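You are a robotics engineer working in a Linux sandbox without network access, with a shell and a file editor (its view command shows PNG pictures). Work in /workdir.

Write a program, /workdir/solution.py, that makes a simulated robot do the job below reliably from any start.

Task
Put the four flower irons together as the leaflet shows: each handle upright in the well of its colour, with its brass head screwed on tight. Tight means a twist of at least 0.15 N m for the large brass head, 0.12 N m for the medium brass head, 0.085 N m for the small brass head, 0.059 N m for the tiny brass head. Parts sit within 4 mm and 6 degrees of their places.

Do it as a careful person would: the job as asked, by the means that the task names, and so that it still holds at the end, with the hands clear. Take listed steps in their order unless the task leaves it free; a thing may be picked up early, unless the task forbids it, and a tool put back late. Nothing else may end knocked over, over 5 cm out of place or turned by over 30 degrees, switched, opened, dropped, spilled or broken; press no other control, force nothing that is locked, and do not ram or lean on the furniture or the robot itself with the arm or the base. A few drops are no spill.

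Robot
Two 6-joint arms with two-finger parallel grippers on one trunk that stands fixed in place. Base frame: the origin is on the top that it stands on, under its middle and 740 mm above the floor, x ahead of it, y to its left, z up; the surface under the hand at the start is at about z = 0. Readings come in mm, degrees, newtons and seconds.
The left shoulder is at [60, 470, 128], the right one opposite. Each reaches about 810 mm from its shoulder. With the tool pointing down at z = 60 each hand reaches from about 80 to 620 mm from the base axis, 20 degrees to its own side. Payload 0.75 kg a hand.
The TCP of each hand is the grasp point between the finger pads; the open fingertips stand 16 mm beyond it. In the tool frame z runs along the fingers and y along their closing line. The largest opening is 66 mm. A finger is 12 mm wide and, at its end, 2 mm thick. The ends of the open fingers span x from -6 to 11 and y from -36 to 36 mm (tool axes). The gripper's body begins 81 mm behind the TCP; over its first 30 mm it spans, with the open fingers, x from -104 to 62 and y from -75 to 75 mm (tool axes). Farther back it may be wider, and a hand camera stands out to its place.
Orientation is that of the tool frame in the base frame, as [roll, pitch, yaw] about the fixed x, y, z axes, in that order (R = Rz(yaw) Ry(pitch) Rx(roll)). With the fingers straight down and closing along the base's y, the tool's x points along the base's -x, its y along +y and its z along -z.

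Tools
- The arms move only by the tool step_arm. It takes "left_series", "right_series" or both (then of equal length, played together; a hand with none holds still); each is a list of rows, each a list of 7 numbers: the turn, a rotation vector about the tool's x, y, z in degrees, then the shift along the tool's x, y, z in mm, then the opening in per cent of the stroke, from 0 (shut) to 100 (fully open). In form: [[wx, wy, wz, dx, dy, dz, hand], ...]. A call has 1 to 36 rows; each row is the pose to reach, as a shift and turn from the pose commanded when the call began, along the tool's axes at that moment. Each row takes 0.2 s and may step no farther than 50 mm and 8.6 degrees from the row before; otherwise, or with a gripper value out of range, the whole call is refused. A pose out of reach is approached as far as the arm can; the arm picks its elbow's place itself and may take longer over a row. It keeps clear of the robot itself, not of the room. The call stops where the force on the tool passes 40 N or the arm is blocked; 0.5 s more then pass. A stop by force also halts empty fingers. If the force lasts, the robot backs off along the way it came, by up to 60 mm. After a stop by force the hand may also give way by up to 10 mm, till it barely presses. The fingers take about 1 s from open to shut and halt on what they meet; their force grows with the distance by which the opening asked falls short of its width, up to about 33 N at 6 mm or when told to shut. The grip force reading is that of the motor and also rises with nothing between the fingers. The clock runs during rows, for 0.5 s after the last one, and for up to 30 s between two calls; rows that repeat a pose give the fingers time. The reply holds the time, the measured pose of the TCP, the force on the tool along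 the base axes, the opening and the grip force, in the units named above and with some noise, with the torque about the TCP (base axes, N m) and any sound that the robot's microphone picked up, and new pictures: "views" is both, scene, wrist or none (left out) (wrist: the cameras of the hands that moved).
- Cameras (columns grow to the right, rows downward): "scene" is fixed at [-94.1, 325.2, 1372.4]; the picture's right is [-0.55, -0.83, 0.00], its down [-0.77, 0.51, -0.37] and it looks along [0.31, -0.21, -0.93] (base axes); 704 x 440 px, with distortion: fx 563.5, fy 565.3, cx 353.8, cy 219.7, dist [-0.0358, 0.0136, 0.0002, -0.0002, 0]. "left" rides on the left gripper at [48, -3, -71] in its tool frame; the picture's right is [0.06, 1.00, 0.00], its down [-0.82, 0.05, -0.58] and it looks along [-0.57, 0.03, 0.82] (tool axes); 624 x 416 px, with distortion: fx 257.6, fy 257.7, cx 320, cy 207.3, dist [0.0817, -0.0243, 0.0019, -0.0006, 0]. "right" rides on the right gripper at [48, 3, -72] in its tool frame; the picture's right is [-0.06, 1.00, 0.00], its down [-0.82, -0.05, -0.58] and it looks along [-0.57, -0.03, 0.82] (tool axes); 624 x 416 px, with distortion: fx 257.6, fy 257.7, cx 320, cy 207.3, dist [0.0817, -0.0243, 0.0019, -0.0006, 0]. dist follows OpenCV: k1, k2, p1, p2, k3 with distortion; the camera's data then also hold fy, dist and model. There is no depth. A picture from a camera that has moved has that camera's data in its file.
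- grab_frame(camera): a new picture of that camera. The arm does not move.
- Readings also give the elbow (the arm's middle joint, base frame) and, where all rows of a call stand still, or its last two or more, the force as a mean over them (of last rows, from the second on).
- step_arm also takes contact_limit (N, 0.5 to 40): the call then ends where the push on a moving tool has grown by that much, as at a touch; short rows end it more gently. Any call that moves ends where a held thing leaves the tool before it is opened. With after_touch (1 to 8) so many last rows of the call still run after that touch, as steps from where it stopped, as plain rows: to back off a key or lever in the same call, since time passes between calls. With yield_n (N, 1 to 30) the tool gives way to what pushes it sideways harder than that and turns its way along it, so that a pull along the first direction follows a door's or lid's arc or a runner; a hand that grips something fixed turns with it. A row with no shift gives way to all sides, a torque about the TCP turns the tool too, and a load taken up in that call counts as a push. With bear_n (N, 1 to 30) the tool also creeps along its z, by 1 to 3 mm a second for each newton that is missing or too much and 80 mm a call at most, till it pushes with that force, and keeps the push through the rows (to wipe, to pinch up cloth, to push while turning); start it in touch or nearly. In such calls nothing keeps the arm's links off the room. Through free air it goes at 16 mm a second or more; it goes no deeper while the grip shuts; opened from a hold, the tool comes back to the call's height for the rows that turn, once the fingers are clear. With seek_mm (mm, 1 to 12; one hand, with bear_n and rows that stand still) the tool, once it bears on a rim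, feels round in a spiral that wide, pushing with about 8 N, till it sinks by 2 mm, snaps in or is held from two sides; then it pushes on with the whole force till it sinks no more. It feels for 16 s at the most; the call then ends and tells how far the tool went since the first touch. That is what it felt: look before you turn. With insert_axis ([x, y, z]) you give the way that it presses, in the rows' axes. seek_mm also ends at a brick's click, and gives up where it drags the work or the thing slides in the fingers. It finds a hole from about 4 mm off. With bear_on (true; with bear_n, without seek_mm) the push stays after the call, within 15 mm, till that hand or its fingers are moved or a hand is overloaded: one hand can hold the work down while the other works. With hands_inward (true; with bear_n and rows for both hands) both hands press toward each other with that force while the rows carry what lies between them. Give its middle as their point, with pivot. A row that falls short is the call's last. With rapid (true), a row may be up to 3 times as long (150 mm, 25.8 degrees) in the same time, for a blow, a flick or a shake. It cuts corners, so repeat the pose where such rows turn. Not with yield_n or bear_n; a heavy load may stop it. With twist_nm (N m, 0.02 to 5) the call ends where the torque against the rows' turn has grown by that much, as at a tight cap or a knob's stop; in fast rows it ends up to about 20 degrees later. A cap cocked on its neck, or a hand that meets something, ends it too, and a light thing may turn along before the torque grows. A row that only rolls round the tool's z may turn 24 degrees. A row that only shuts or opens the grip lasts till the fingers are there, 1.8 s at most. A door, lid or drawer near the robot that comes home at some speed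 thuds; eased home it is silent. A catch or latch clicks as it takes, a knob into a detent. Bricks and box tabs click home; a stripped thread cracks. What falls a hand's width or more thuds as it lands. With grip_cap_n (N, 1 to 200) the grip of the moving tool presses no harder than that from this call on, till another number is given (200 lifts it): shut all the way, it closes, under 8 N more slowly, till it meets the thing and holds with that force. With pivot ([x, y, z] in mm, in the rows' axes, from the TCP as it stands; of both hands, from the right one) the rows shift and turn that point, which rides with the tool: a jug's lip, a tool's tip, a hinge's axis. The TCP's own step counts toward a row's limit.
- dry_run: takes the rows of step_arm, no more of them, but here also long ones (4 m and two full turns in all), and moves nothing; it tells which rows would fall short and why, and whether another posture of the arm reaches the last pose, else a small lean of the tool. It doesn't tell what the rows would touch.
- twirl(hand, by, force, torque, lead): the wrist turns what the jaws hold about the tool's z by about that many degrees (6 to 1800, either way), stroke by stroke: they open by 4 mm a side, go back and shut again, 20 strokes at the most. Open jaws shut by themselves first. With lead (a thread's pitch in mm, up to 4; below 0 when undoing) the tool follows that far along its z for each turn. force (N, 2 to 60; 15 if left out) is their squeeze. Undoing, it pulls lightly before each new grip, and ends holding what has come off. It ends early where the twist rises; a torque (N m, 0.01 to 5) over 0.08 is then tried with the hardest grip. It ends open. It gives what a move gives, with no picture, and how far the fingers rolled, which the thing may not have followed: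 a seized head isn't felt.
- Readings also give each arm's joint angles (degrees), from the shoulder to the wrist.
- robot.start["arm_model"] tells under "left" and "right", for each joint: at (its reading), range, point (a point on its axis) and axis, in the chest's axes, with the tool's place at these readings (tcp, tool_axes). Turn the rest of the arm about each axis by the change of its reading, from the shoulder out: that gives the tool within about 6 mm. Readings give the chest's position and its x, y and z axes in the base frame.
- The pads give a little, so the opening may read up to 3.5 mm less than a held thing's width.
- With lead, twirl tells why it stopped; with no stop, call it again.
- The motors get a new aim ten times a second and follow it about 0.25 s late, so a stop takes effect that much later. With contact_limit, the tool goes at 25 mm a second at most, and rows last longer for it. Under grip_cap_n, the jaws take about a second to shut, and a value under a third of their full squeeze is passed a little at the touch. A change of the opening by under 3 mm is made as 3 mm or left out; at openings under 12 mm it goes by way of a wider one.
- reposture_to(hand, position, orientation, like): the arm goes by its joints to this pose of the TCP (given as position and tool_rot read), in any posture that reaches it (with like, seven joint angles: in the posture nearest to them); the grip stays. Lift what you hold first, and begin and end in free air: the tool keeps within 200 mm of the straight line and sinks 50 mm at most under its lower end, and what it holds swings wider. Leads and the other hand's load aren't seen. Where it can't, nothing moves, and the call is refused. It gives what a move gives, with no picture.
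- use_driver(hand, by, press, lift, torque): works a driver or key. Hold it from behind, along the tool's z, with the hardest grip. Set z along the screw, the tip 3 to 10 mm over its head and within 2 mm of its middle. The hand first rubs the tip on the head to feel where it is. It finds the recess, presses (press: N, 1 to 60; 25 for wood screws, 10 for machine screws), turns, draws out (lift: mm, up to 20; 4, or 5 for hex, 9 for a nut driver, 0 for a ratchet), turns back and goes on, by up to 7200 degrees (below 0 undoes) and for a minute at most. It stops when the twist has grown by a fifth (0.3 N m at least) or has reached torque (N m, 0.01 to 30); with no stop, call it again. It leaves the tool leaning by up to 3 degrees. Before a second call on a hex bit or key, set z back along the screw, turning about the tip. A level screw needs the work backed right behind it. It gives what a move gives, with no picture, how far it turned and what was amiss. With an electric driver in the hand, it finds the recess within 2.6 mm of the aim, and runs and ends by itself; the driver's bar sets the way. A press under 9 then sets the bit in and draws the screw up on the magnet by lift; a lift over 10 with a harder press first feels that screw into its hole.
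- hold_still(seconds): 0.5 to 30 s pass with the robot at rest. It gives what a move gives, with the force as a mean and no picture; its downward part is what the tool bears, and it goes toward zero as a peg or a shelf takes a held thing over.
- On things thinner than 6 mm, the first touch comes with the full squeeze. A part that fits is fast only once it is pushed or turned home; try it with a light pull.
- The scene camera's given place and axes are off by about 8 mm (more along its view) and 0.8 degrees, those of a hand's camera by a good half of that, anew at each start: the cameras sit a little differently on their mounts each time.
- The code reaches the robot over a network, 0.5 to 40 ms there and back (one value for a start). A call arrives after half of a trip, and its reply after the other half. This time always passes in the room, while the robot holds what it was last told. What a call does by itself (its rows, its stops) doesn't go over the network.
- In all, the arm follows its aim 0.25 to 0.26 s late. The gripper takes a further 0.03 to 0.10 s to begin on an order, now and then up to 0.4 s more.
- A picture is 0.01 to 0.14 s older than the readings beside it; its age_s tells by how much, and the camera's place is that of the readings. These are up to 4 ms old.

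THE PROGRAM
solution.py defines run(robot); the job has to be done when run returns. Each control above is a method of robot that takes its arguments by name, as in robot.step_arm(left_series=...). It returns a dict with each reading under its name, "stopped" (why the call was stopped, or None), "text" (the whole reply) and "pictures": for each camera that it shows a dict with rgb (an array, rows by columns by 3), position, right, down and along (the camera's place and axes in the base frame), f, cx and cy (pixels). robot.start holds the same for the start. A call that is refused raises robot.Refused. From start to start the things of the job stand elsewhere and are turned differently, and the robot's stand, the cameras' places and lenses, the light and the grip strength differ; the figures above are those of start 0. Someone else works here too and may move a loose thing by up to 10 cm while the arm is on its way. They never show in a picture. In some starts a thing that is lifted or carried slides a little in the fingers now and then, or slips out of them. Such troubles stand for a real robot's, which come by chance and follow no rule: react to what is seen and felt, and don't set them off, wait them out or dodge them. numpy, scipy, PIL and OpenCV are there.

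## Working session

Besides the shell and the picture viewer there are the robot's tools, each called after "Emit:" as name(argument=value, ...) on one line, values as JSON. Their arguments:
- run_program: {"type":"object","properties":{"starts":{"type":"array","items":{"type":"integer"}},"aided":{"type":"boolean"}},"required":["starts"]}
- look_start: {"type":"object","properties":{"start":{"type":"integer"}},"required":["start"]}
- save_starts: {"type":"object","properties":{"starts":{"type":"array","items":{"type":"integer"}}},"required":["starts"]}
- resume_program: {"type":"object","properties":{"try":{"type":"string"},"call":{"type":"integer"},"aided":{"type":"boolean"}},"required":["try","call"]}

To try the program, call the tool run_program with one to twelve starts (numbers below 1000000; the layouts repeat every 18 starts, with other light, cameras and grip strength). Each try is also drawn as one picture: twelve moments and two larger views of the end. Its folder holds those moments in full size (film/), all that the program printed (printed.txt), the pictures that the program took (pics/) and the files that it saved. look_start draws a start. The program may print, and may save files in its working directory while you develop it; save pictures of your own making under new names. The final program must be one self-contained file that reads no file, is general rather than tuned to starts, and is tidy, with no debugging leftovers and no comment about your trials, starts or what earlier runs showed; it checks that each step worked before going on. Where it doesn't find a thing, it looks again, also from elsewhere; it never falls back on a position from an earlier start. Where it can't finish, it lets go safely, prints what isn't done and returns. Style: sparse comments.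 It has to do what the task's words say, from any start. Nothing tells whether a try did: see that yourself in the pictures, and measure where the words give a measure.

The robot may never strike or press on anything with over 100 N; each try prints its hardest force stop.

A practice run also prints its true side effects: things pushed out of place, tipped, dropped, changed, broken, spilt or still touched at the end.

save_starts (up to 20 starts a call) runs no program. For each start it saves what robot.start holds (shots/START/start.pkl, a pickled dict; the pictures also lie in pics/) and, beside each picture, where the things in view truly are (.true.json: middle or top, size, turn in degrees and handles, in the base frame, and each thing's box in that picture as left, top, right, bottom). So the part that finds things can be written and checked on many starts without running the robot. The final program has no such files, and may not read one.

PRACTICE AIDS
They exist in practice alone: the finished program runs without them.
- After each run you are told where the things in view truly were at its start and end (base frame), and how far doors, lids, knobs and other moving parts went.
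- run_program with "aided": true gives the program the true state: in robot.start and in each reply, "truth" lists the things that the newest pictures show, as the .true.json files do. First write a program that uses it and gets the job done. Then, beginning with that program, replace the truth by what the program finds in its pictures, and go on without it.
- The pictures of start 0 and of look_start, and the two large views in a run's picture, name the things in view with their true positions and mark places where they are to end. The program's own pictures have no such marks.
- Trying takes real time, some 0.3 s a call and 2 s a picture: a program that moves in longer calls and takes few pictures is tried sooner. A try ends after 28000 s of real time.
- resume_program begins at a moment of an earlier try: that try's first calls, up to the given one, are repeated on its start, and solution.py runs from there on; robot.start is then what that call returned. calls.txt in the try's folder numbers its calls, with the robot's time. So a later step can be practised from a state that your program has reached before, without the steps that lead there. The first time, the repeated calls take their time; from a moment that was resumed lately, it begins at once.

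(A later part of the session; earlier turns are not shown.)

View /tmp/sc0.png

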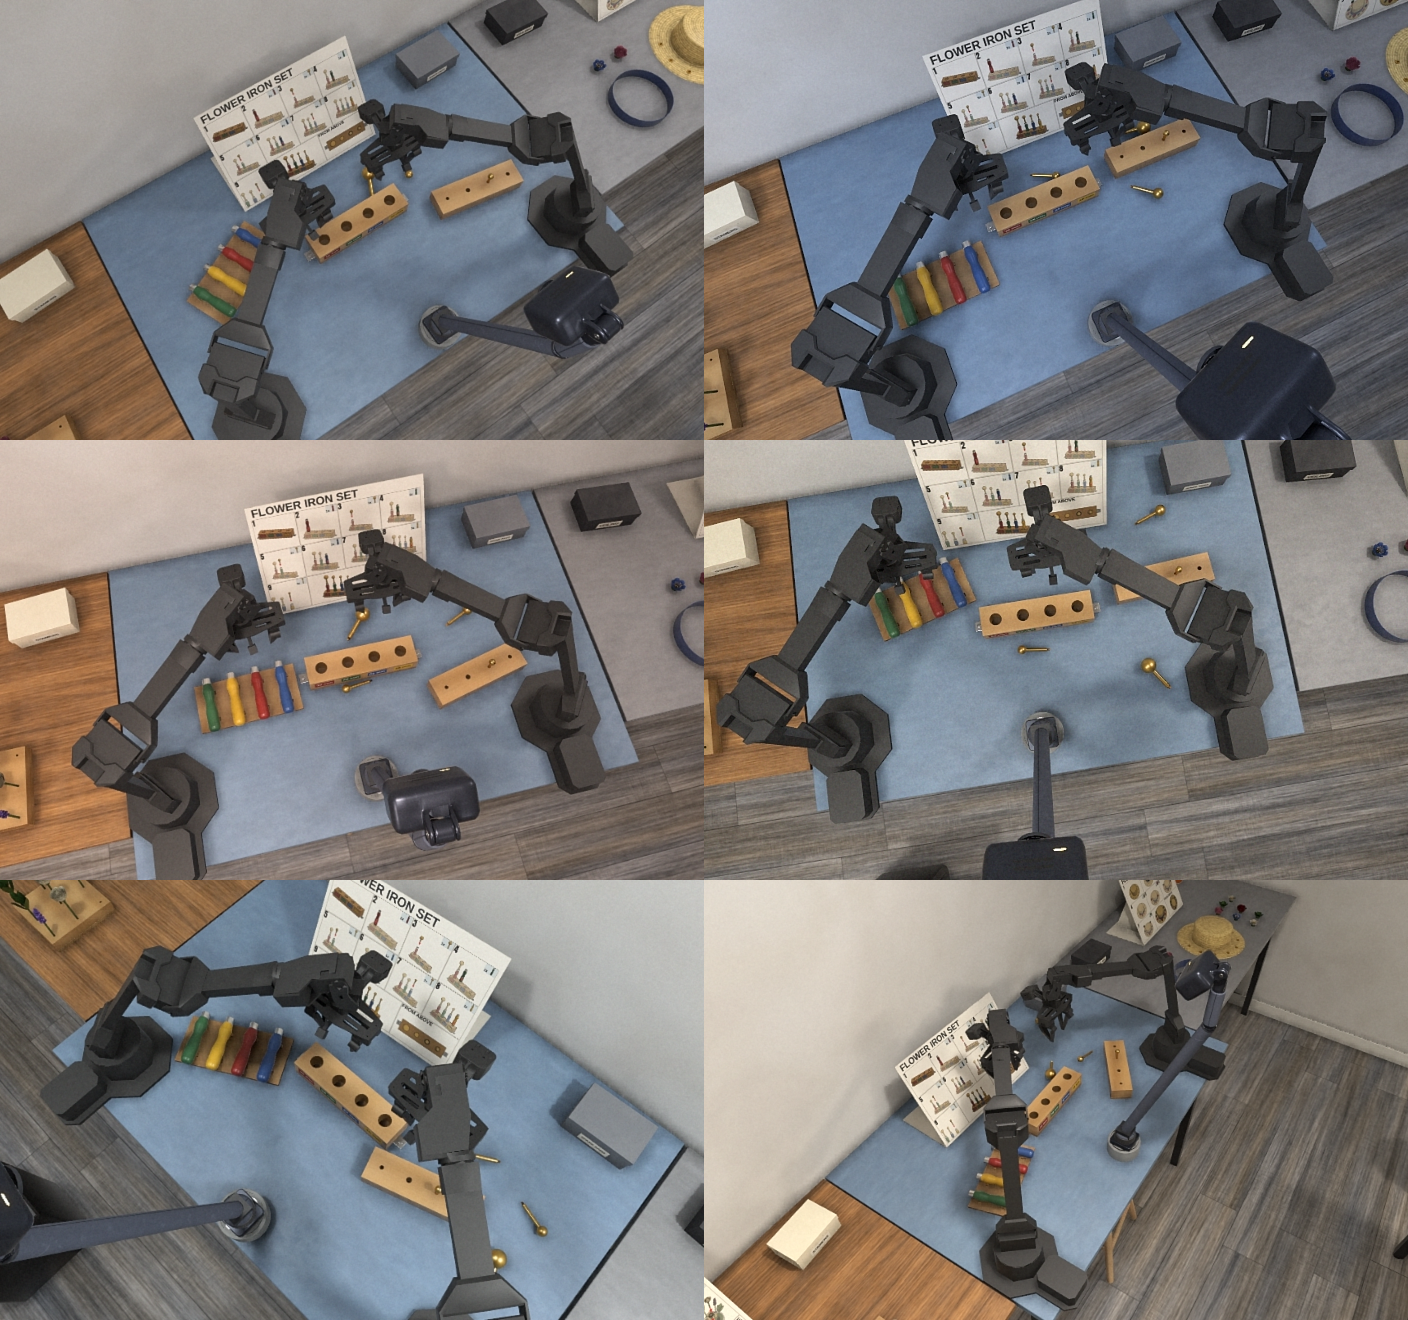

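View /tmp/sc1.png

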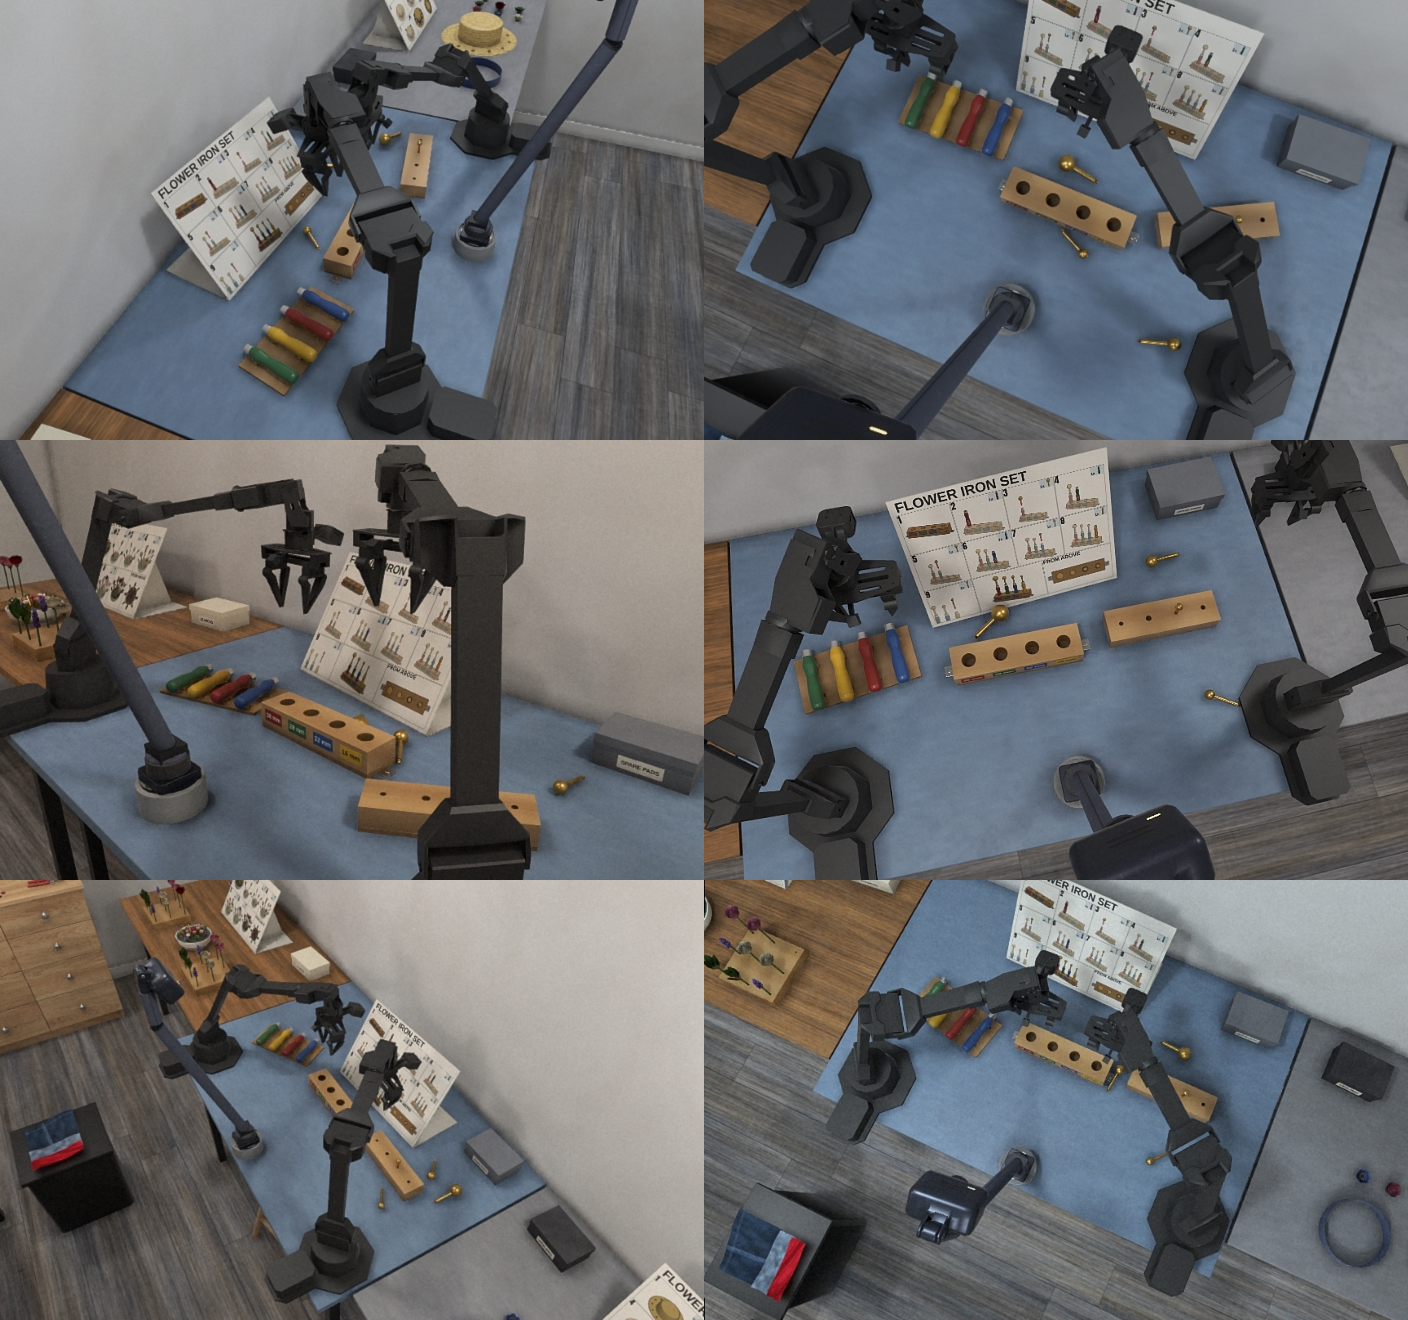

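View /tmp/sc2.png

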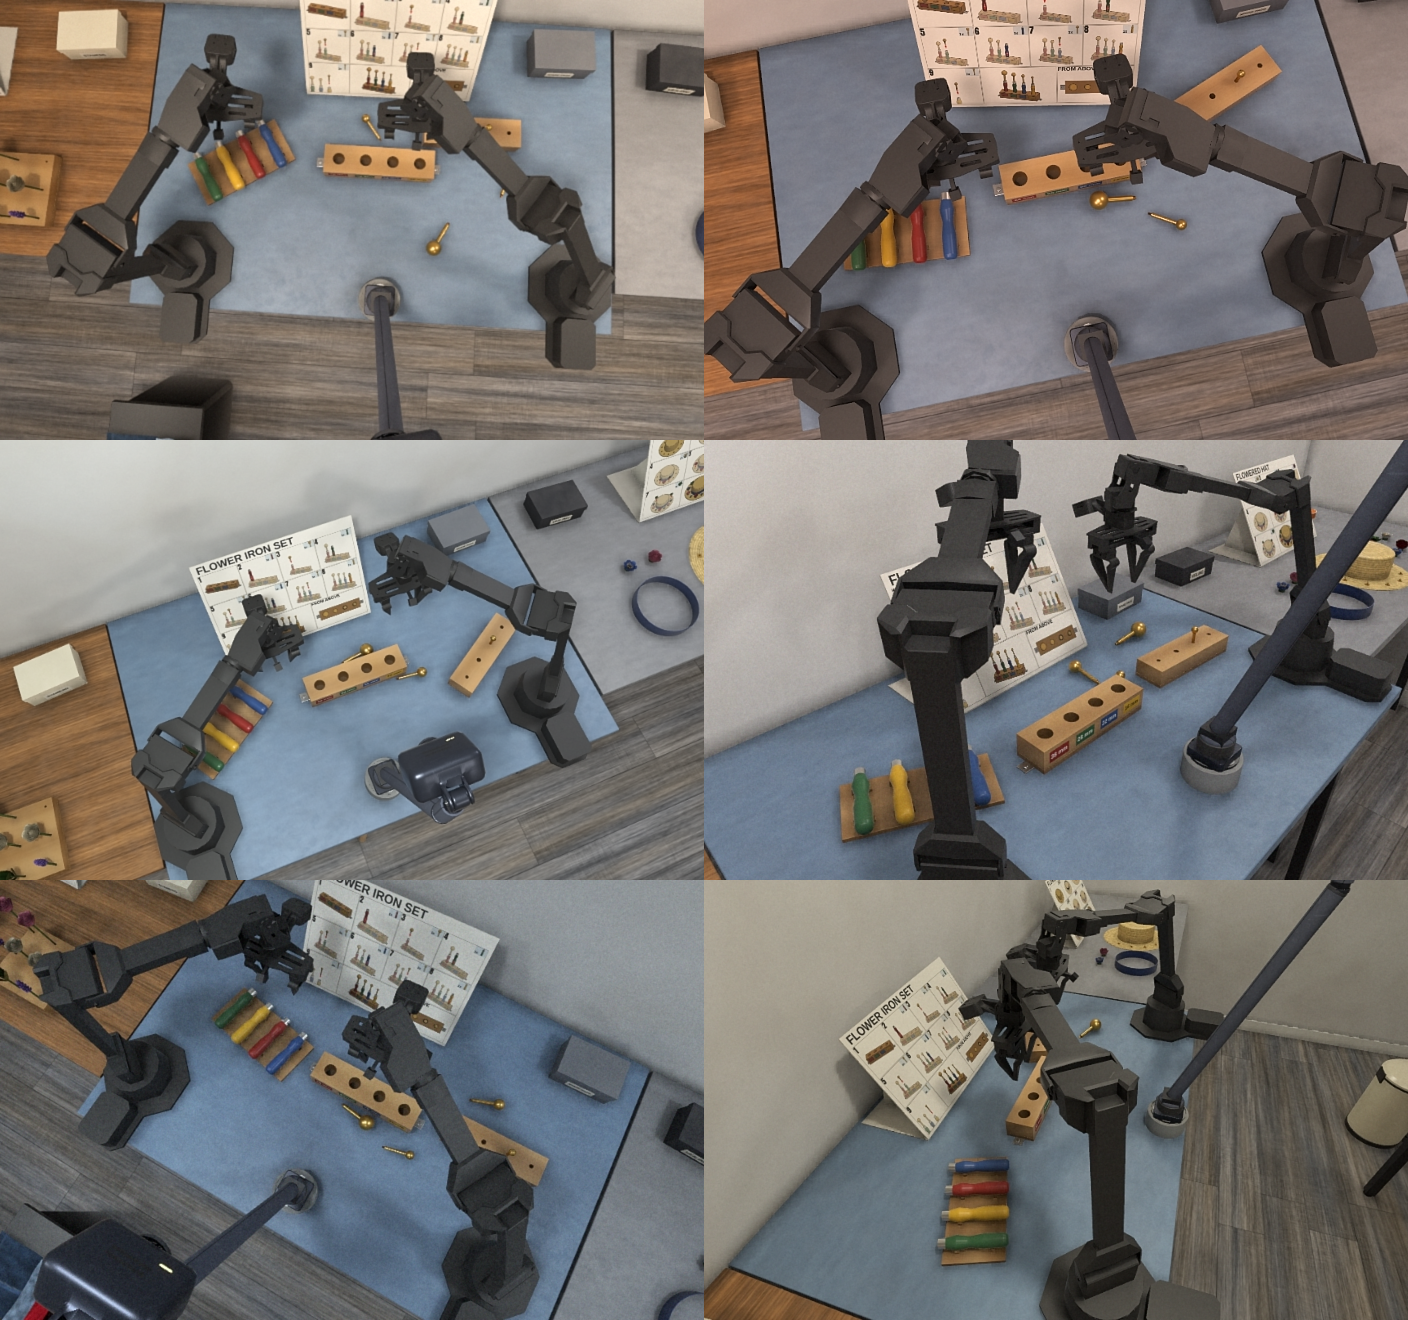

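```bash
mkdir -p /workdir/dev; cd /workdir; cat > dev/base0.py <<'EOF'
import numpy as np, cv2, pickle, time
from scipy.spatial.transform import Rotation as Rot
np.set_printoptions(precision=2, suppress=True, linewidth=160)
def rpy(a): return Rot.from_euler('xyz', a, degrees=True).as_matrix()
def rv(v): return Rot.from_rotvec(np.asarray(v,float), degrees=True).as_matrix()
def tovec(R): return Rot.from_matrix(R).as_rotvec(degrees=True)
def toolR(az, pitch, spin=0):
    # pitch 0: straight down; pitch 90: level, pointing along azimuth az
    return rv([0,0,az]) @ rv([0,-pitch,0]) @ np.diag([-1.,1,-1]) @ rv([0,0,spin])
class Arm:
    def __init__(s, robot, side):
        s.r, s.side = robot, side
        s.last = robot.start
        s.p, s.R = s.meas(); s.open = 100
    def meas(s):
        return np.array(s.last[s.side+'_position'],float), rpy(s.last[s.side+'_tool_rot'])
    def rows(s, p, R, n=None, op=None, hold=0):
        d = s.R.T @ (np.asarray(p,float)-s.p); w = tovec(s.R.T @ R)
        n = n or max(1,int(np.ceil(max(np.linalg.norm(d)/30, np.linalg.norm(w)/7))))
        op = s.open if op is None else op
        rows=[[*(w*k/n), *(d*k/n), op] for k in range(1,n+1)]
        return [[float(x) for x in r] for r in rows+[rows[-1]]*hold]
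    def go(s, p, R, n=None, op=None, hold=0, **kw):
        rows = s.rows(p,R,n,op,hold)
        s.last = s.r.step_arm(**{s.side+'_series':rows}, **kw)
        s.p, s.R = np.asarray(p,float), R
        if op is not None: s.open=op
        mp,mR = s.meas()
        print(s.side,'go',s.p,'err',mp-s.p, tovec(mR@R.T),'q',s.last[s.side+'_joint angles'],'F',s.last[s.side+'_wrist_force'],'w',s.last[s.side+'_width'],s.last['stopped'],'t',s.last['t'])
        return s.last
EOF
cat dev/base0.py > solution.py; cat >> solution.py <<'EOF'
def run(robot):
    L,Rr = Arm(robot,'left'),Arm(robot,'right')
    r=robot.dry_run(left_series=[[0,0,0,0,0,0,100]])
    print(r)
    r=robot.dry_run(left_series=[[0,0,0,-600,0,0,100]])
    print(r)
    L.go([300,350,200],toolR(0,0),views='wrist')
    print(L.last['text'])
    Rr.go([400,40,260],toolR(0,20),views='wrist')
    Rr.go([470,120,240],toolR(0,25),views='wrist')
    Rr.go([470,-40,240],toolR(0,25),views='wrist')
    Rr.go([440,-40,170],toolR(0,25),views='wrist')
    Rr.go([440,120,170],toolR(0,25),views='wrist')
    Rr.go([300,-40,200],toolR(0,0),views='wrist')
    Rr.go([230,0,110],toolR(0,10),views='wrist')
    Rr.go([230,-100,200],toolR(0,0),views='wrist')
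    Rr.go([220,-300,130],toolR(0,0),views='wrist')
    L.go([380,340,80],toolR(26,0),views='wrist')
    r=robot.grab_frame(camera='scene')
    print(r.keys(), r['text'])
EOF
```

```text
(no output)
```

Emit:
run_program(starts=[0], aided=true)

```text
start 0: the program ran to its end; ended at 18 s after 14 calls; force stops 0; side effects: none; picture: runs/002_start0/film.png
truly, at the start (base frame, mm): red iron handle middle [411.0, 320.0, 22.0], turned -64.0 degrees; green iron handle middle [359.0, 428.0, 22.0], turned -64.0 degrees; blue iron handle middle [437.0, 266.0, 22.0], turned -64.0 degrees; yellow iron handle middle [385.0, 374.0, 22.0], turned -64.0 degrees; large brass head middle [412.0, -74.0, 13.0], turned 155.0 degrees; medium brass head middle [416.0, -367.0, 10.0], turned 67.0 degrees; small brass head middle [407.0, -187.0, 8.0], turned -17.0 degrees; tiny brass head middle [237.0, -330.0, 45.0], turned -100.0 degrees; drilled block middle [242.0, -300.0, 21.0], turned -100.0 degrees; leaflet middle [627.0, 37.0, 133.0], turned -89.0 degrees; handle rest middle [398.0, 347.0, 7.0], turned -64.0 degrees
truly, at the end (base frame, mm): red iron handle middle [411.0, 320.0, 22.0], turned -64.0 degrees; green iron handle middle [359.0, 428.0, 22.0], turned -64.0 degrees; blue iron handle middle [437.0, 266.0, 22.0], turned -64.0 degrees; yellow iron handle middle [385.0, 374.0, 22.0], turned -64.0 degrees; large brass head middle [412.0, -74.0, 13.0], turned 155.0 degrees; medium brass head middle [416.0, -367.0, 10.0], turned 67.0 degrees; small brass head middle [407.0, -187.0, 8.0], turned -17.0 degrees; tiny brass head middle [237.0, -330.0, 45.0], turned -100.0 degrees; handle rest middle [398.0, 347.0, 7.0], turned -64.0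 degrees; drilled block middle [242.0, -300.0, 21.0], turned -100.0 degrees; leaflet middle [627.0, 37.0, 133.0], turned -89.0 degrees
{}}
left go [300. 350. 200.] err [ 1.8 -1.2  0.2] [-0.   0.1  0.3] q [26.6, -16.3, 0.0, 112.6, 0.1, 83.9, 26.9] F [3.1, -2.6, 0.8] w 66.1 None t 1.9
t: 1.9
left_position: [301.8, 348.8, 200.2]
left_tool_rot: [-180.0, -0.1, -179.7]
left_wrist_force: [3.1, -2.6, 0.8]
left_ft_torque: [0.06, 0.03, 0.09]
left_width: 66.1
left_grasp_force: 0.1
left_joint angles: [26.6, -16.3, 0.0, 112.6, 0.1, 83.9, 26.9]
left_elbow: [36.1, 482.2, 433.1]
right_position: [343.3, -76.4, 226.4]
right_tool_rot: [-179.1, -0.8, -179.4]
right_wrist_force: [-1.1, -0.8, -0.8]
right_ft_torque: [0.02, -0.02, 0.01]
right_width: 66.1
right_grasp_force: 0.0
right_joint angles: [54.2, 28.6, 0.0, 49.2, 0.1, 103.4, 53.6]
right_elbow: [175.1, -310.9, 363.1]
left joints allow a turn about the tool's z of: [200.0, -150.0]
chest position: [-0.2, -0.0, 127.9]
chest axes: [[1.0, 0.0, 0.0], [0.0, 1.0, 0.0], [0.0, 0.0, 1.0]]
right go [400.  40. 260.] err [-35.7 -72.1 -17.3] [-0.13 12.3   0.27] q [57.6, 46.4, 0.0, 13.8, -7.2, 115.5, 54.0] F [-1.0, -3.2, 0.0] w 66.1 None t 3.4
right go [470. 120. 240.] err [-104.1 -151.6   -0.8] [-0.48 17.1  -0.14] q [57.6, 47.1, 0.0, 13.3, -7.6, 115.6, 54.1] F [-1.4, -2.4, 0.5] w 66.1 None t 4.1
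right go [470. -40. 240.] err [-102.1 -146.1   -4. ] [-0.69 17.4  -0.1 ] q [45.5, 8.3, 0.0, 78.3, -5.8, 88.6, 45.3] F [4.2, 3.7, 2.1] w 66.1 None t 5.9
right go [440. -40. 170.] err [-121.  -153.2    8.1] [-0.64 17.5   0.23] q [50.1, 1.5, 0.0, 98.1, -6.3, 76.1, 51.0] F [4.3, 3.7, 0.1] w 66.1 None t 7.0
right go [440. 120. 170.] err [-123.7 -154.5    9.3] [-0.67 17.1   0.42] q [62.4, 28.1, 0.0, 59.6, -7.2, 89.1, 61.7] F [-4.3, -5.8, -2.0] w 66.1 None t 8.8
right go [300. -40. 200.] err [-106.7 -150.1   49.3] [-0.26 16.6   0.43] q [55.9, -3.8, 0.0, 92.0, 13.8, 101.2, 56.9] F [0.9, 5.2, 1.5] w 66.1 None t 10.9
right go [230.   0. 110.] err [-129.4 -152.7   77.1] [ 0.2 16.8  0.7] q [78.5, -6.2, 0.0, 105.3, 6.8, 82.1, 76.8] F [0.9, 0.3, 1.4] w 66.1 None t 12.4
right go [ 230. -100.  200.] err [-103.1 -152.4   66.3] [-0.88 17.    0.03] q [60.4, -19.7, 0.0, 104.6, 14.7, 104.0, 62.8] F [-1.4, 0.0, -1.8] w 66.1 None t 13.9
right go [ 220. -300.  130.] err [-122.1 -150.8   77.4] [ 0.71 16.5   0.48] q [10.3, -52.3, 0.0, 134.6, 3.8, 113.9, 10.8] F [1.2, 1.7, 1.5] w 66.1 None t 16.2
left go [380. 340.  80.] err [-3.4 -2.6  0.5] [-0.17  0.58 -0.8 ] q [22.5, 4.2, 0.0, 114.3, 0.5, 62.1, 47.4] F [-4.1, 0.8, 0.2] w 66.1 None t 17.7
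dict_keys(['stopped', 'text', 'taken', 'truth', 'pictures']) taken
```

```bash
cd /workdir; ls runs runs/002_start0 runs/002_start0/pics; head -c 3000 runs/002_start0/printed.txt; cat runs/002_start0/calls.txt | cut -c1-250
```

```text
runs:
002_start0

runs/002_start0:
calls.txt
film
film.png
pics
printed.txt
solution.py

runs/002_start0/pics:
000_left.json
000_left.png
000_right.json
000_right.png
000_scene.json
000_scene.png
003_left.json
003_left.png
004_right.json
004_right.png
005_right.json
005_right.png
006_right.json
006_right.png
008_right.json
008_right.png
009_right.json
009_right.png
010_right.json
010_right.png
011_right.json
011_right.png
013_right.json
013_right.png
014_right.json
014_right.png
015_left.json
015_left.png
017_scene.json
017_scene.png
{'stopped': None, 'text': 'every row is in reach', 'every row is in reach': '', 'truth': [{'name': 'red iron handle', 'centre': [411.0, 320.0, 22.0], 'size': [28.0, 28.0, 132.0], 'yaw': -64.0, 'tilt': 90, 'foot_top_z': [4.0, 39.0]}, {'name': 'green iron handle', 'centre': [359.0, 428.0, 22.0], 'size': [28.0, 28.0, 132.0], 'yaw': -64.0, 'tilt': 90, 'foot_top_z': [4.0, 39.0]}, {'name': 'blue iron handle', 'centre': [437.0, 266.0, 22.0], 'size': [28.0, 28.0, 132.0], 'yaw': -64.0, 'tilt': 90, 'foot_top_z': [4.0, 39.0]}, {'name': 'yellow iron handle', 'centre': [385.0, 374.0, 22.0], 'size': [28.0, 28.0, 132.0], 'yaw': -64.0, 'tilt': 90, 'foot_top_z': [4.0, 39.0]}, {'name': 'large brass head', 'centre': [412.0, -74.0, 13.0], 'size': [38.0, 38.0, 96.0], 'yaw': 155.0, 'tilt': 79, 'foot_top_z': [-15.0, 41.0]}, {'name': 'medium brass head', 'centre': [416.0, -367.0, 10.0], 'size': [28.0, 28.0, 86.0], 'yaw': 67.0, 'tilt': 81, 'foot_top_z': [-11.0, 30.0]}, {'name': 'small brass head', 'centre': [407.0, -187.0, 8.0], 'size':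 [22.0, 22.0, 80.0], 'yaw': -17.0, 'tilt': 83, 'foot_top_z': [-8.0, 23.0]}, {'name': 'tiny brass head', 'centre': [237.0, -330.0, 45.0], 'size': [16.0, 16.0, 74.0], 'yaw': -100.0, 'tilt': 0, 'foot_top_z': [8.0, 82.0]}, {'name': 'drilled block', 'centre': [242.0, -300.0, 21.0], 'size': [240.0, 70.0, 42.0], 'yaw': -100.0, 'tilt': 0, 'foot_top_z': [0.0, 42.0]}, {'name': 'leaflet', 'centre': [627.0, 37.0, 133.0], 'size': [420.0, 193.0, 265.0], 'yaw': -89.0, 'tilt': 0, 'foot_top_z': [0.0, 265.0]}, {'name': 'handle rest', 'centre': [398.0, 347.0, 7.0], 'size': [250.0, 120.0, 13.0], 'yaw': -64.0, 'tilt': 0, 'foot_top_z': [0.0, 14.0]}], 'pictures': {}}
{'stopped': None, 'text': 'left hand would fall short: row 1 (row 1: joint 5 at its end (1 is at the shoulder); short by 446.0 mm and 0.0 degrees; no clear posture reaches the last pose from here)', 'left hand would fall short': 'row 1 (row 1: joint 5 at its end (1 is at the shoulder); short by 446.0 mm and 0.0 degrees; no clear posture reaches the last pose from here)', 'truth': [{'name': 'red iron handle', 'centre': [411.0, 320.0, 22.0], 'size': [28.0, 28.0, 132.0], 'yaw': -64.0, 'tilt': 90, 'foot_top_z': [4.0, 39.0]}, {'name': 'green iron handle', 'centre': [359.0, 428.0, 22.0], 'size': [28.0, 28.0, 132.0], 'yaw': -64.0, 'tilt': 90, 'foot_top_z': [4.0, 39.0]}, {'name': 'blue iron handle', 'centre': [437.0, 266.0, 22.0], 'size': [28.0, 28.0, 132.0], 'yaw': -64.0, 'tilt': 90, 'foot_top_z': [4.0, 39.0]}, {'name': 'yellow iron handle', 'centre': [385.0, 374.0, 22.0], 'size': [28.0, 28.0, 132.0], 'yaw': -64.0, 'tilt': 90, 'foot_top_z': [4.0, 39.0]}, {'name': 'large brass head', 'centre': [412.0, -74.0, 13.0], 'size': [38.0, 38.0, 96.0], 'yaw': 155.0, 'tilt': 79, 'foot_top_z': [-15.0, 41.0]}, {'name': 'medium brass head', 'centre': [416.0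, -367.0, 10.0], 'size': [28.0, 28.0, 86.0], 'yaw': 67.0, 'tilt': 81, 'foot_top_z': [-11.0, 30.0]}, {'name': 'small brass head', 'centre': [407.0, -187.0, 8.0], 'size'1 0.0 s dry_run
2 0.0 s dry_run
3 1.9 s step_arm
4 3.4 s step_arm
5 4.1 s step_arm
6 5.9 s step_arm
7 7.0 s step_arm
8 8.8 s step_arm
9 10.9 s step_arm
10 12.4 s step_arm
11 13.9 s step_arm
12 16.2 s step_arm
13 17.7 s step_arm
14 17.7 s grab_frame
```

```bash
cd /workdir; cat > dev/kin.py <<'EOF'
import numpy as np
from scipy.spatial.transform import Rotation as Rot
def rpy(a): return Rot.from_euler('xyz', a, degrees=True).as_matrix()
def rv(v): return Rot.from_rotvec(np.asarray(v,float), degrees=True).as_matrix()
def tovec(R): return Rot.from_matrix(R).as_rotvec(degrees=True)
def toolR(az, pitch, spin=0):
    return rv([0,0,az]) @ rv([0,-pitch,0]) @ np.diag([-1.,1,-1]) @ rv([0,0,spin])
def fk_model(m, q, chest):
    R=np.eye(3); p=np.zeros(3)
    for i in range(7):
        a=np.array(m['axis'][i]); 
        if not a.any(): continue
        Ri=rv(a/np.linalg.norm(a)*(q[i]-m['at'][i])); c=np.array(m['point'][i])
        p=p+R@(c-Ri@c); R=R@Ri
    return R@np.array(m['tcp'])+p+chest, R@np.array(m['tool_axes']).T
L1,L2,L3,OFF=305.94,300.0,200.0,11.31
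def fk(side,q):
    s=1 if side=='right' else -1
    sh=np.array([60,-470.*s,128])
    R=rv([0,0,s*q[0]])
    e=sh+R@rv([0,q[1]+OFF,0])@[0,0,L1]
    R=R@rv([0,q[1]+q[3],0])
    w=e+R@[0,0,L2]
    R=R@rv([0,0,s*q[4]])@rv([0,q[5],0])@rv([0,0,s*q[6]])
    return w+R@[0,0,L3],R
if __name__=='__main__':
    import pickle
    for st in range(18):
        d=pickle.load(open(f'shots/{st}/start.pkl','rb'))
        for side in ('left','right'):
            m=d['arm_model'][side]
            p,R=fk(side,m['at'])
            rng=np.random.default_rng(0)
            q=np.array(m['at'])+rng.uniform(-40,40,7)
            p2,R2=fk(side,q); p3,R3=fk_model(m,q,np.array(d['chest position']))
            print(st,side,np.round(p-d[side+'_position'],1),np.round(tovec(R.T@rpy(d[side+'_tool_rot'])),2),np.round(p2-p3,1),np.round(tovec(R2.T@R3),2),m['point'][1],d['chest position'],d[side+'_position'],d[side+'_tool_rot'])
EOF
python3 dev/kin.py
```

```text
0 left [ 0.3 -0.4 -0.4] [ 0.02 -0.02 -0.02] [ 0.4 -0.6 -0.1] [ 0.   -0.05 -0.05] [60.0, 470.0, 0.0] [-0.2, -0.0, 127.9] [302.3, 183.4, 280.5] [179.2, -0.8, 179.7]
0 right [ 0.   0.2 -0.5] [ 0.05 -0.01  0.02] [ 0.3  0.5 -0.2] [-0.   -0.04  0.04] [60.0, -470.0, 0.0] [-0.2, -0.0, 127.9] [343.3, -76.4, 226.4] [-179.0, -0.8, -179.4]
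1 left [ 0.1 -0.3 -0.2] [ 0.03 -0.04 -0.07] [-0.  -0.5 -0.3] [-0.01 -0.05 -0.05] [60.0, 470.0, 0.0] [0.1, 0.0, 128.1] [309.2, 171.4, 254.8] [179.1, -0.8, 179.7]
1 right [ 0.1  0.3 -0.3] [ 0.02 -0.01  0.06] [-0.1  0.5 -0.4] [ 0.   -0.05  0.06] [60.0, -470.0, 0.0] [0.1, 0.0, 128.1] [333.3, -114.0, 226.6] [-179.0, -0.8, -179.7]
2 left [ 0.2 -0.4 -0.3] [ 0.01 -0.08  0.02] [ 0.  -0.6 -0.2] [-0.   -0.04 -0.04] [60.0, 470.0, 0.0] [0.1, 0.1, 128.1] [290.6, 202.9, 273.1] [179.1, -0.7, 179.8]
2 right [ 0.2  0.3 -0.6] [ 0.   -0.09  0.02] [ 0.   0.4 -0.4] [-0.   -0.05  0.04] [60.0, -470.0, 0.0] [0.1, 0.1, 128.1] [340.4, -86.5, 226.1] [-179.0, -0.7, -179.6]
3 left [ 0.2 -0.4 -0.5] [-0.04 -0.08 -0.03] [ 0.2 -0.5 -0. ] [-0.01 -0.04 -0.05] [60.0, 470.0, 0.0] [-0.1, 0.0, 127.9] [360.1, 212.7, 227.6] [179.1, -0.9, 179.8]
3 right [ 0.2  0.6 -0.4] [ 0.03 -0.06  0.1 ] [ 0.2  0.5 -0.2] [-0.   -0.05  0.05] [60.0, -470.0, 0.0] [-0.1, 0.0, 127.9] [340.4, -86.9, 225.7] [-178.9, -0.8, -179.6]
4 left [ 0.1 -0.1 -0.7] [ 0.01 -0.06 -0.05] [ 0.1 -0.5 -0.2] [-0.   -0.04 -0.05] [60.0, 470.0, 0.0] [-0.0, 0.0, 127.8] [348.6, 55.2, 226.2] [179.0, -0.7, 179.6]
4 right [ 0.4  0.5 -0.5] [ 0.01 -0.03  0.07] [0.2 0.5 0.1] [ 0.   -0.04  0.04] [60.0, -470.0, 0.0] [-0.0, 0.0, 127.8] [297.9, -190.6, 283.6] [-179.2, -0.8, -179.7]
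5 left [-0.1 -0.3 -0.5] [ 0.03 -0.05 -0.07] [ 0.1 -0.3 -0.3] [ 0.   -0.05 -0.04] [60.0, 470.0, 0.0] [0.0, -0.1, 128.0] [331.5, 122.5, 258.8] [179.1, -0.8, 179.7]
5 right [ 0.3  0.5 -0.2] [-0.   -0.08  0.07] [ 0.1  0.6 -0.3] [-0.01 -0.05  0.04] [60.0, -470.0, 0.0] [0.0, -0.1, 128.0] [327.6, -128.3, 227.0] [-179.0, -0.7, -179.6]
6 left [ 0.3 -0.1 -0.4] [0.04 0.   0.  ] [ 0.1 -0.4 -0.3] [-0.   -0.04 -0.05] [60.0, 470.0, 0.0] [-0.0, -0.1, 128.2] [282.4, 212.9, 310.0] [179.2, -0.9, 179.8]
6 right [-0.   0.6 -0.6] [-0.   -0.02  0.04] [-0.   0.5 -0.6] [ 0.01 -0.04  0.06] [60.0, -470.0, 0.0] [-0.0, -0.1, 128.2] [286.6, -9.9, 225.6] [-178.8, -0.7, -179.4]
7 left [ 0.2 -0.2  0. ] [ 0.02 -0.09 -0.01] [ 0.3 -0.6 -0.1] [ 0.   -0.04 -0.04] [60.0, 470.0, 0.0] [-0.1, 0.1, 128.0] [320.6, 269.7, 269.6] [179.3, -0.8, 179.9]
7 right [ 0.1  0.2 -0.9] [ 0.03 -0.09  0.06] [ 0.2  0.4 -0.5] [-0.   -0.05  0.05] [60.0, -470.0, 0.0] [-0.1, 0.1, 128.0] [350.9, -36.0, 227.6] [-179.2, -0.5, -179.6]
8 left [ 0.2 -0.3 -0.4] [-0.   -0.02 -0.03] [ 0.2 -0.4 -0.3] [-0.   -0.04 -0.04] [60.0, 470.0, 0.0] [-0.1, -0.0, 128.0] [338.1, 101.2, 226.8] [179.0, -0.8, 179.7]
8 right [ 0.2  0.6 -0.4] [-0.01 -0.07  0.07] [ 0.3  0.6 -0.2] [ 0.   -0.05  0.05] [60.0, -470.0, 0.0] [-0.1, -0.0, 128.0] [317.1, -155.5, 280.9] [-179.2, -0.7, -179.6]
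9 left [ 0.1 -0.4 -0.2] [ 0.04 -0.05 -0.  ] [ 0.3 -0.5  0. ] [ 0.   -0.04 -0.04] [60.0, 470.0, 0.0] [-0.0, 0.1, 127.9] [305.0, 288.1, 324.9] [179.4, -0.8, 179.9]
9 right [ 0.3 -0.  -0.3] [-0.03 -0.09  0.04] [ 0.5  0.1 -0.1] [ 0.   -0.04  0.05] [60.0, -470.0, 0.0] [-0.0, 0.1, 127.9] [394.8, -469.3, 202.0] [-179.9, -1.1, -179.5]
10 left [ 0.2 -0.4 -0.4] [-0.01 -0.05  0.02] [-0.  -0.4 -0.3] [-0.   -0.04 -0.04] [60.0, 470.0, 0.0] [0.1, -0.1, 128.0] [343.7, 78.2, 226.1] [178.9, -0.8, 179.5]
10 right [ 0.3  0.5 -0.4] [ 0.02 -0.03  0.02] [ 0.1  0.6 -0.2] [-0.   -0.05  0.04] [60.0, -470.0, 0.0] [0.1, -0.1, 128.0] [364.9, -202.6, 227.3] [-179.1, -1.0, -179.7]
11 left [ 0.2 -0.2 -0.6] [ 0.03 -0.09 -0.04] [ 0.1 -0.5 -0.3] [ 0.   -0.05 -0.04] [60.0, 470.0, 0.0] [-0.0, 0.0, 128.0] [336.0, 106.4, 226.7] [179.0, -0.8, 179.7]
11 right [ 0.1  0.5 -0.5] [ 0.02 -0.08  0.06] [ 0.1  0.4 -0.3] [ 0.   -0.05  0.05] [60.0, -470.0, 0.0] [-0.0, 0.0, 128.0] [334.4, -110.0, 227.0] [-179.0, -0.8, -179.6]
12 left [ 0.4 -0.3 -0.3] [ 0.04 -0.03 -0.01] [ 0.3 -0.3 -0.3] [-0.   -0.05 -0.05] [60.0, 470.0, 0.0] [0.0, 0.0, 128.2] [338.5, 324.4, 271.1] [179.6, -0.9, 179.9]
12 right [ 0.2  0.5 -0.4] [ 0.01 -0.03  0.05] [ 0.1  0.5 -0.7] [ 0.   -0.04  0.05] [60.0, -470.0, 0.0] [0.0, 0.0, 128.2] [350.6, -36.3, 228.3] [-179.4, -0.4, -179.5]
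13 left [ 0.3 -0.3 -0.1] [-0.03 -0.09 -0.04] [ 0.1 -0.5 -0.1] [ 0.01 -0.04 -0.05] [60.0, 470.0, 0.0] [0.1, 0.0, 127.9] [312.4, 165.3, 227.1] [179.0, -0.8, 179.8]
13 right [-0.   0.4 -0.4] [ 0.02 -0.07  0.1 ] [-0.   0.6 -0.2] [-0.   -0.05  0.05] [60.0, -470.0, 0.0] [0.1, 0.0, 127.9] [270.1, -99.7, 275.1] [-178.9, -0.6, -179.7]
14 left [ 0.1 -0.4 -0.5] [-0.   -0.04  0.01] [ 0.1 -0.3 -0.3] [-0.   -0.05 -0.05] [60.0, 470.0, 0.0] [-0.1, -0.1, 128.1] [314.6, 161.5, 227.9] [179.1, -0.7, 179.7]
14 right [ 0.4  0.5 -0.2] [ 0.04 -0.08  0.01] [ 0.2  0.5 -0.3] [ 0.01 -0.04  0.04] [60.0, -470.0, 0.0] [-0.1, -0.1, 128.1] [317.3, -153.6, 282.1] [-179.1, -0.6, -179.7]
15 left [ 0.2 -0.4 -0.4] [-0.01 -0.03 -0.06] [ 0.3 -0.5 -0.1] [ 0.   -0.05 -0.04] [60.0, 470.0, 0.0] [-0.2, 0.1, 128.0] [268.5, 232.2, 334.1] [179.2, -0.7, 180.0]
15 right [ 0.4  0.4 -0.3] [-0.03 -0.05  0.05] [ 0.3  0.4 -0.3] [ 0.01 -0.04  0.04] [60.0, -470.0, 0.0] [-0.2, 0.1, 128.0] [277.9, -71.1, 252.6] [-179.0, -0.5, -179.6]
16 left [ 0.2 -0.3 -0.4] [ 0.04 -0.01 -0.03] [ 0.  -0.4 -0. ] [-0.   -0.04 -0.05] [60.0, 470.0, 0.0] [0.1, -0.0, 127.9] [355.6, 219.1, 227.7] [179.3, -1.0, 179.8]
16 right [ 0.1  0.5 -0.3] [ 0.02 -0.01  0.06] [-0.   0.4 -0.2] [-0.   -0.03  0.04] [60.0, -470.0, 0.0] [0.1, -0.0, 127.9] [281.6, -59.3, 276.5] [-178.9, -0.7, -179.6]
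17 left [ 0.1 -0.4 -0.4] [ 0.04 -0.02  0.  ] [ 0.1 -0.6 -0.1] [ 0.   -0.04 -0.04] [60.0, 470.0, 0.0] [0.1, -0.0, 127.9] [320.5, 148.4, 227.7] [179.1, -0.8, 179.6]
17 right [ 0.2  0.2 -0.5] [-0.03 -0.    0.09] [ 0.   0.5 -0.1] [-0.   -0.05  0.05] [60.0, -470.0, 0.0] [0.1, -0.0, 127.9] [332.4, -113.7, 226.8] [-179.1, -0.9, -179.5]
```

```bash
cd /workdir; cat > dev/base1.py <<'EOF'
import numpy as np, cv2, pickle, time
from scipy.spatial.transform import Rotation as Rot
np.set_printoptions(precision=1, suppress=True, linewidth=160)
def rpy(a): return Rot.from_euler('xyz', a, degrees=True).as_matrix()
def rv(v): return Rot.from_rotvec(np.asarray(v,float), degrees=True).as_matrix()
def tovec(R): return Rot.from_matrix(R).as_rotvec(degrees=True)
def toolR(az, pitch, spin=0):
    return rv([0,0,az]) @ rv([0,-pitch,0]) @ np.diag([-1.,1,-1]) @ rv([0,0,spin])
L1,L2,L3,OFF=305.94,300.0,200.0,11.31
def ik(side,p,R):
    s=1 if side=='right' else -1
    d=np.asarray(p,float)-L3*R[:,2]-[60,-470.*s,128]
    az=np.degrees(np.arctan2(d[1],d[0])); r=np.hypot(d[0],d[1]); D=np.linalg.norm(d)
    if D>L1+L2-2: return None
    bend=np.degrees(np.arccos((D*D-L1*L1-L2*L2)/(2*L1*L2)))
    up=np.degrees(np.arctan2(r,d[2])-np.arccos((L1*L1+D*D-L2*L2)/(2*L1*D)))
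    a,b,c=Rot.from_matrix((rv([0,0,az])@rv([0,up+bend,0])).T@R).as_euler('ZYZ',degrees=True)
    return np.array([s*az,up-OFF,0,bend+OFF,s*a,b,s*c])
LOG=[]
class Arm:
    def __init__(s, robot, side):
        s.r, s.side = robot, side
        s.last = robot.start
        s.p, s.R = s.meas(); s.open = 100
    def meas(s):
        return np.array(s.last[s.side+'_position'],float), rpy(s.last[s.side+'_tool_rot'])
    def rows(s, p, R, n=None, op=None, hold=0):
        d = s.R.T @ (np.asarray(p,float)-s.p); w = tovec(s.R.T @ R)
        n = n or max(1,int(np.ceil(max(np.linalg.norm(d)/30, np.linalg.norm(w)/7))))
        op = s.open if op is None else op
        rows=[[*(w*k/n), *(d*k/n), op] for k in range(1,n+1)]
        return [[float(x) for x in r] for r in rows+[rows[-1]]*hold]
    def show(s,tag):
        mp,mR = s.meas()
        print(s.side,tag,s.p,'err',mp-s.p, tovec(mR@s.R.T),'q',s.last[s.side+'_joint angles'],'F',s.last[s.side+'_wrist_force'],'w',s.last[s.side+'_width'],s.last[s.side+'_grasp_force'],s.last['stopped'],'t',s.last['t'])
        LOG.append((tag,s.side,s.p,s.R,s.last))
    def go(s, p, R=None, n=None, op=None, hold=0, tag='go', **kw):
        R = s.R if R is None else R
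        q=ik(s.side,p,R)
        if q is None or q[5]>124: 
            print('UNREACHABLE',s.side,p,q); return
        rows = s.rows(p,R,n,op,hold)
        s.last = s.r.step_arm(**{s.side+'_series':rows}, **kw)
        s.p, s.R = np.asarray(p,float), R
        if op is not None: s.open=op
        s.show(tag)
        return s.last
def dump(): pickle.dump(LOG,open('log.pkl','wb'))
EOF
cat dev/base1.py > solution.py; cat >> solution.py <<'EOF'
def run(robot):
    L,Rr = Arm(robot,'left'),Arm(robot,'right')
    L.go([300,350,200],toolR(0,0),views='wrist')
    Rr.go([440,-30,230],toolR(20,40),views='wrist')
    Rr.go([470,-60,200],toolR(10,35),views='wrist')
    Rr.go([480,-60,150],toolR(10,35),views='wrist')
    Rr.go([300,-80,160],toolR(0,0),views='wrist')
    Rr.go([200,-40,90],toolR(0,10),views='wrist')
    Rr.go([230,-100,200],toolR(0,0),views='wrist')
    Rr.go([240,-300,130],toolR(0,0),views='wrist')
    Rr.go([400,-367,50],toolR(0,0),views='wrist')
    L.go([440,130,220],toolR(-10,35),views='wrist')
    L.go([480,130,150],toolR(-10,35),views='wrist')
    L.go([480,40,180],toolR(-15,40),views='wrist')
    L.go([380,340,160],toolR(26,0),views='wrist')
    L.go([380,340,80],toolR(26,0),views='wrist')
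    dump()
EOF
```

```text
(no output)
```

Emit:
run_program(starts=[0])

```text
start 0: the program ran to its end; ended at 24 s after 14 calls; force stops 0; side effects: none; picture: runs/003_start0/film.png
truly, at the start (base frame, mm): red iron handle middle [411.0, 320.0, 22.0], turned -64.0 degrees; green iron handle middle [359.0, 428.0, 22.0], turned -64.0 degrees; blue iron handle middle [437.0, 266.0, 22.0], turned -64.0 degrees; yellow iron handle middle [385.0, 374.0, 22.0], turned -64.0 degrees; large brass head middle [412.0, -74.0, 13.0], turned 155.0 degrees; medium brass head middle [416.0, -367.0, 10.0], turned 67.0 degrees; small brass head middle [407.0, -187.0, 8.0], turned -17.0 degrees; tiny brass head middle [237.0, -330.0, 45.0], turned -100.0 degrees; drilled block middle [242.0, -300.0, 21.0], turned -100.0 degrees; leaflet middle [627.0, 37.0, 133.0], turned -89.0 degrees; handle rest middle [398.0, 347.0, 7.0], turned -64.0 degrees
truly, at the end (base frame, mm): red iron handle middle [411.0, 320.0, 22.0], turned -64.0 degrees; green iron handle middle [359.0, 428.0, 22.0], turned -64.0 degrees; blue iron handle middle [437.0, 266.0, 22.0], turned -64.0 degrees; yellow iron handle middle [385.0, 374.0, 22.0], turned -64.0 degrees; large brass head middle [412.0, -74.0, 13.0], turned 155.0 degrees; medium brass head middle [416.0, -367.0, 10.0], turned 67.0 degrees; small brass head middle [407.0, -187.0, 8.0], turned -17.0 degrees; tiny brass head middle [237.0, -330.0, 45.0], turned -100.0 degrees; handle rest middle [398.0, 347.0, 7.0], turned -64.0 degrees; drilled block middle [242.0, -300.0, 21.0], turned -100.0 degrees; grey stock box middle [648.0, -430.0, 29.0], turned -88.0 degrees; leaflet middle [627.0, 37.0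, 133.0], turned -89.0 degrees; black stock box middle [628.0, -748.0, 29.0], turned -93.0 degrees
left go [300. 350. 200.] err [ 2.3 -1.4  0.5] [-0.   0.1  0.4] q [26.6, -16.2, 0.0, 112.4, 0.1, 84.0, 26.9] F [3.2, -2.6, 0.9] w 66.1 0.1 None t 2.0
right go [440. -30. 230.] err [ 0.8  1.5 -9.9] [-0.3  1.2 -0.1] q [56.6, 24.3, 0.0, 65.9, -25.6, 59.6, 43.8] F [4.6, 7.9, 1.1] w 66.1 0.1 None t 3.9
right go [470. -60. 200.] err [-1.4 -2.2  1.1] [-0.2  0.1  0.3] q [52.6, 26.7, 0.0, 64.1, -25.4, 64.4, 48.3] F [-4.6, -5.4, -1.9] w 66.1 0.0 None t 4.8
right go [480. -60. 150.] err [0.3 3.1 8.3] [0.5 0.1 0.2] q [51.8, 29.6, 0.0, 67.5, -26.3, 57.9, 50.9] F [0.9, 0.2, 1.9] w 66.1 0.1 None t 5.7
right go [300. -80. 160.] err [ 7.2 -0.6 -7.4] [-0.3 -0.1  0.3] q [57.7, 21.2, 0.0, 75.3, -0.2, 83.7, 57.4] F [3.1, 6.7, 0.0] w 66.1 0.0 None t 7.7
right go [200. -40.  90.] err [1.7 0.  5.8] [ 0.7 -0.5  0.3] q [76.1, 19.6, 0.0, 89.6, -10.7, 67.9, 79.6] F [1.4, 0.0, 1.8] w 66.1 0.1 None t 9.3
right go [ 230. -100.  200.] err [-2.6 -2.  -9.4] [-1.  -0.1 -0. ] q [65.8, 9.5, 0.0, 85.1, -0.5, 86.3, 65.7] F [-1.4, 1.6, -2.5] w 66.1 0.0 None t 10.8
right go [ 240. -300.  130.] err [-1.2  1.7 -2.5] [ 0.4 -0.3  0.1] q [43.7, -17.7, 0.0, 128.1, 0.1, 69.1, 43.5] F [2.3, 2.6, 1.4] w 66.1 0.2 None t 12.9
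right go [ 400. -367.   50.] err [-4.3  1.4 -1.3] [ 0.7  0.4 -0.1] q [16.8, 8.5, 0.0, 115.4, 0.9, 56.3, 16.4] F [-4.7, 0.0, 0.2] w 66.1 0.0 None t 14.8
left go [440. 130. 220.] err [-0.7  2.9 -2.3] [0.5 0.7 0.2] q [49.9, 11.5, 0.0, 83.7, -24.9, 60.0, 47.7] F [-3.8, 4.9, -1.4] w 66.1 0.0 None t 17.1
left go [480. 130. 150.] err [-1.  -4.6  4.6] [-0.1  0.1 -0.1] q [46.6, 19.3, 0.0, 84.8, -26.3, 49.8, 49.0] F [1.7, -0.6, 2.1] w 66.1 0.1 None t 18.3
left go [480.  40. 180.] err [-1.1 -0.1 -3.1] [-0.1  0.3  0.6] q [53.4, 28.9, 0.0, 67.0, -29.2, 54.9, 49.8] F [-3.7, 5.3, -1.6] w 66.1 0.0 None t 19.7
left go [380. 340. 160.] err [ 0.6 -5.  -1.8] [-0.1  0.3  0.1] q [22.7, -0.5, 0.0, 104.1, 0.3, 76.6, 48.6] F [3.8, -2.4, 0.3] w 66.1 0.2 None t 22.4
left go [380. 340.  80.] err [ 0.8 -1.6  4.8] [-0.4 -0.2 -0. ] q [22.1, 3.8, 0.0, 113.7, 0.5, 62.1, 47.9] F [0.2, 0.1, 2.3] w 66.1 0.1 None t 23.5
```

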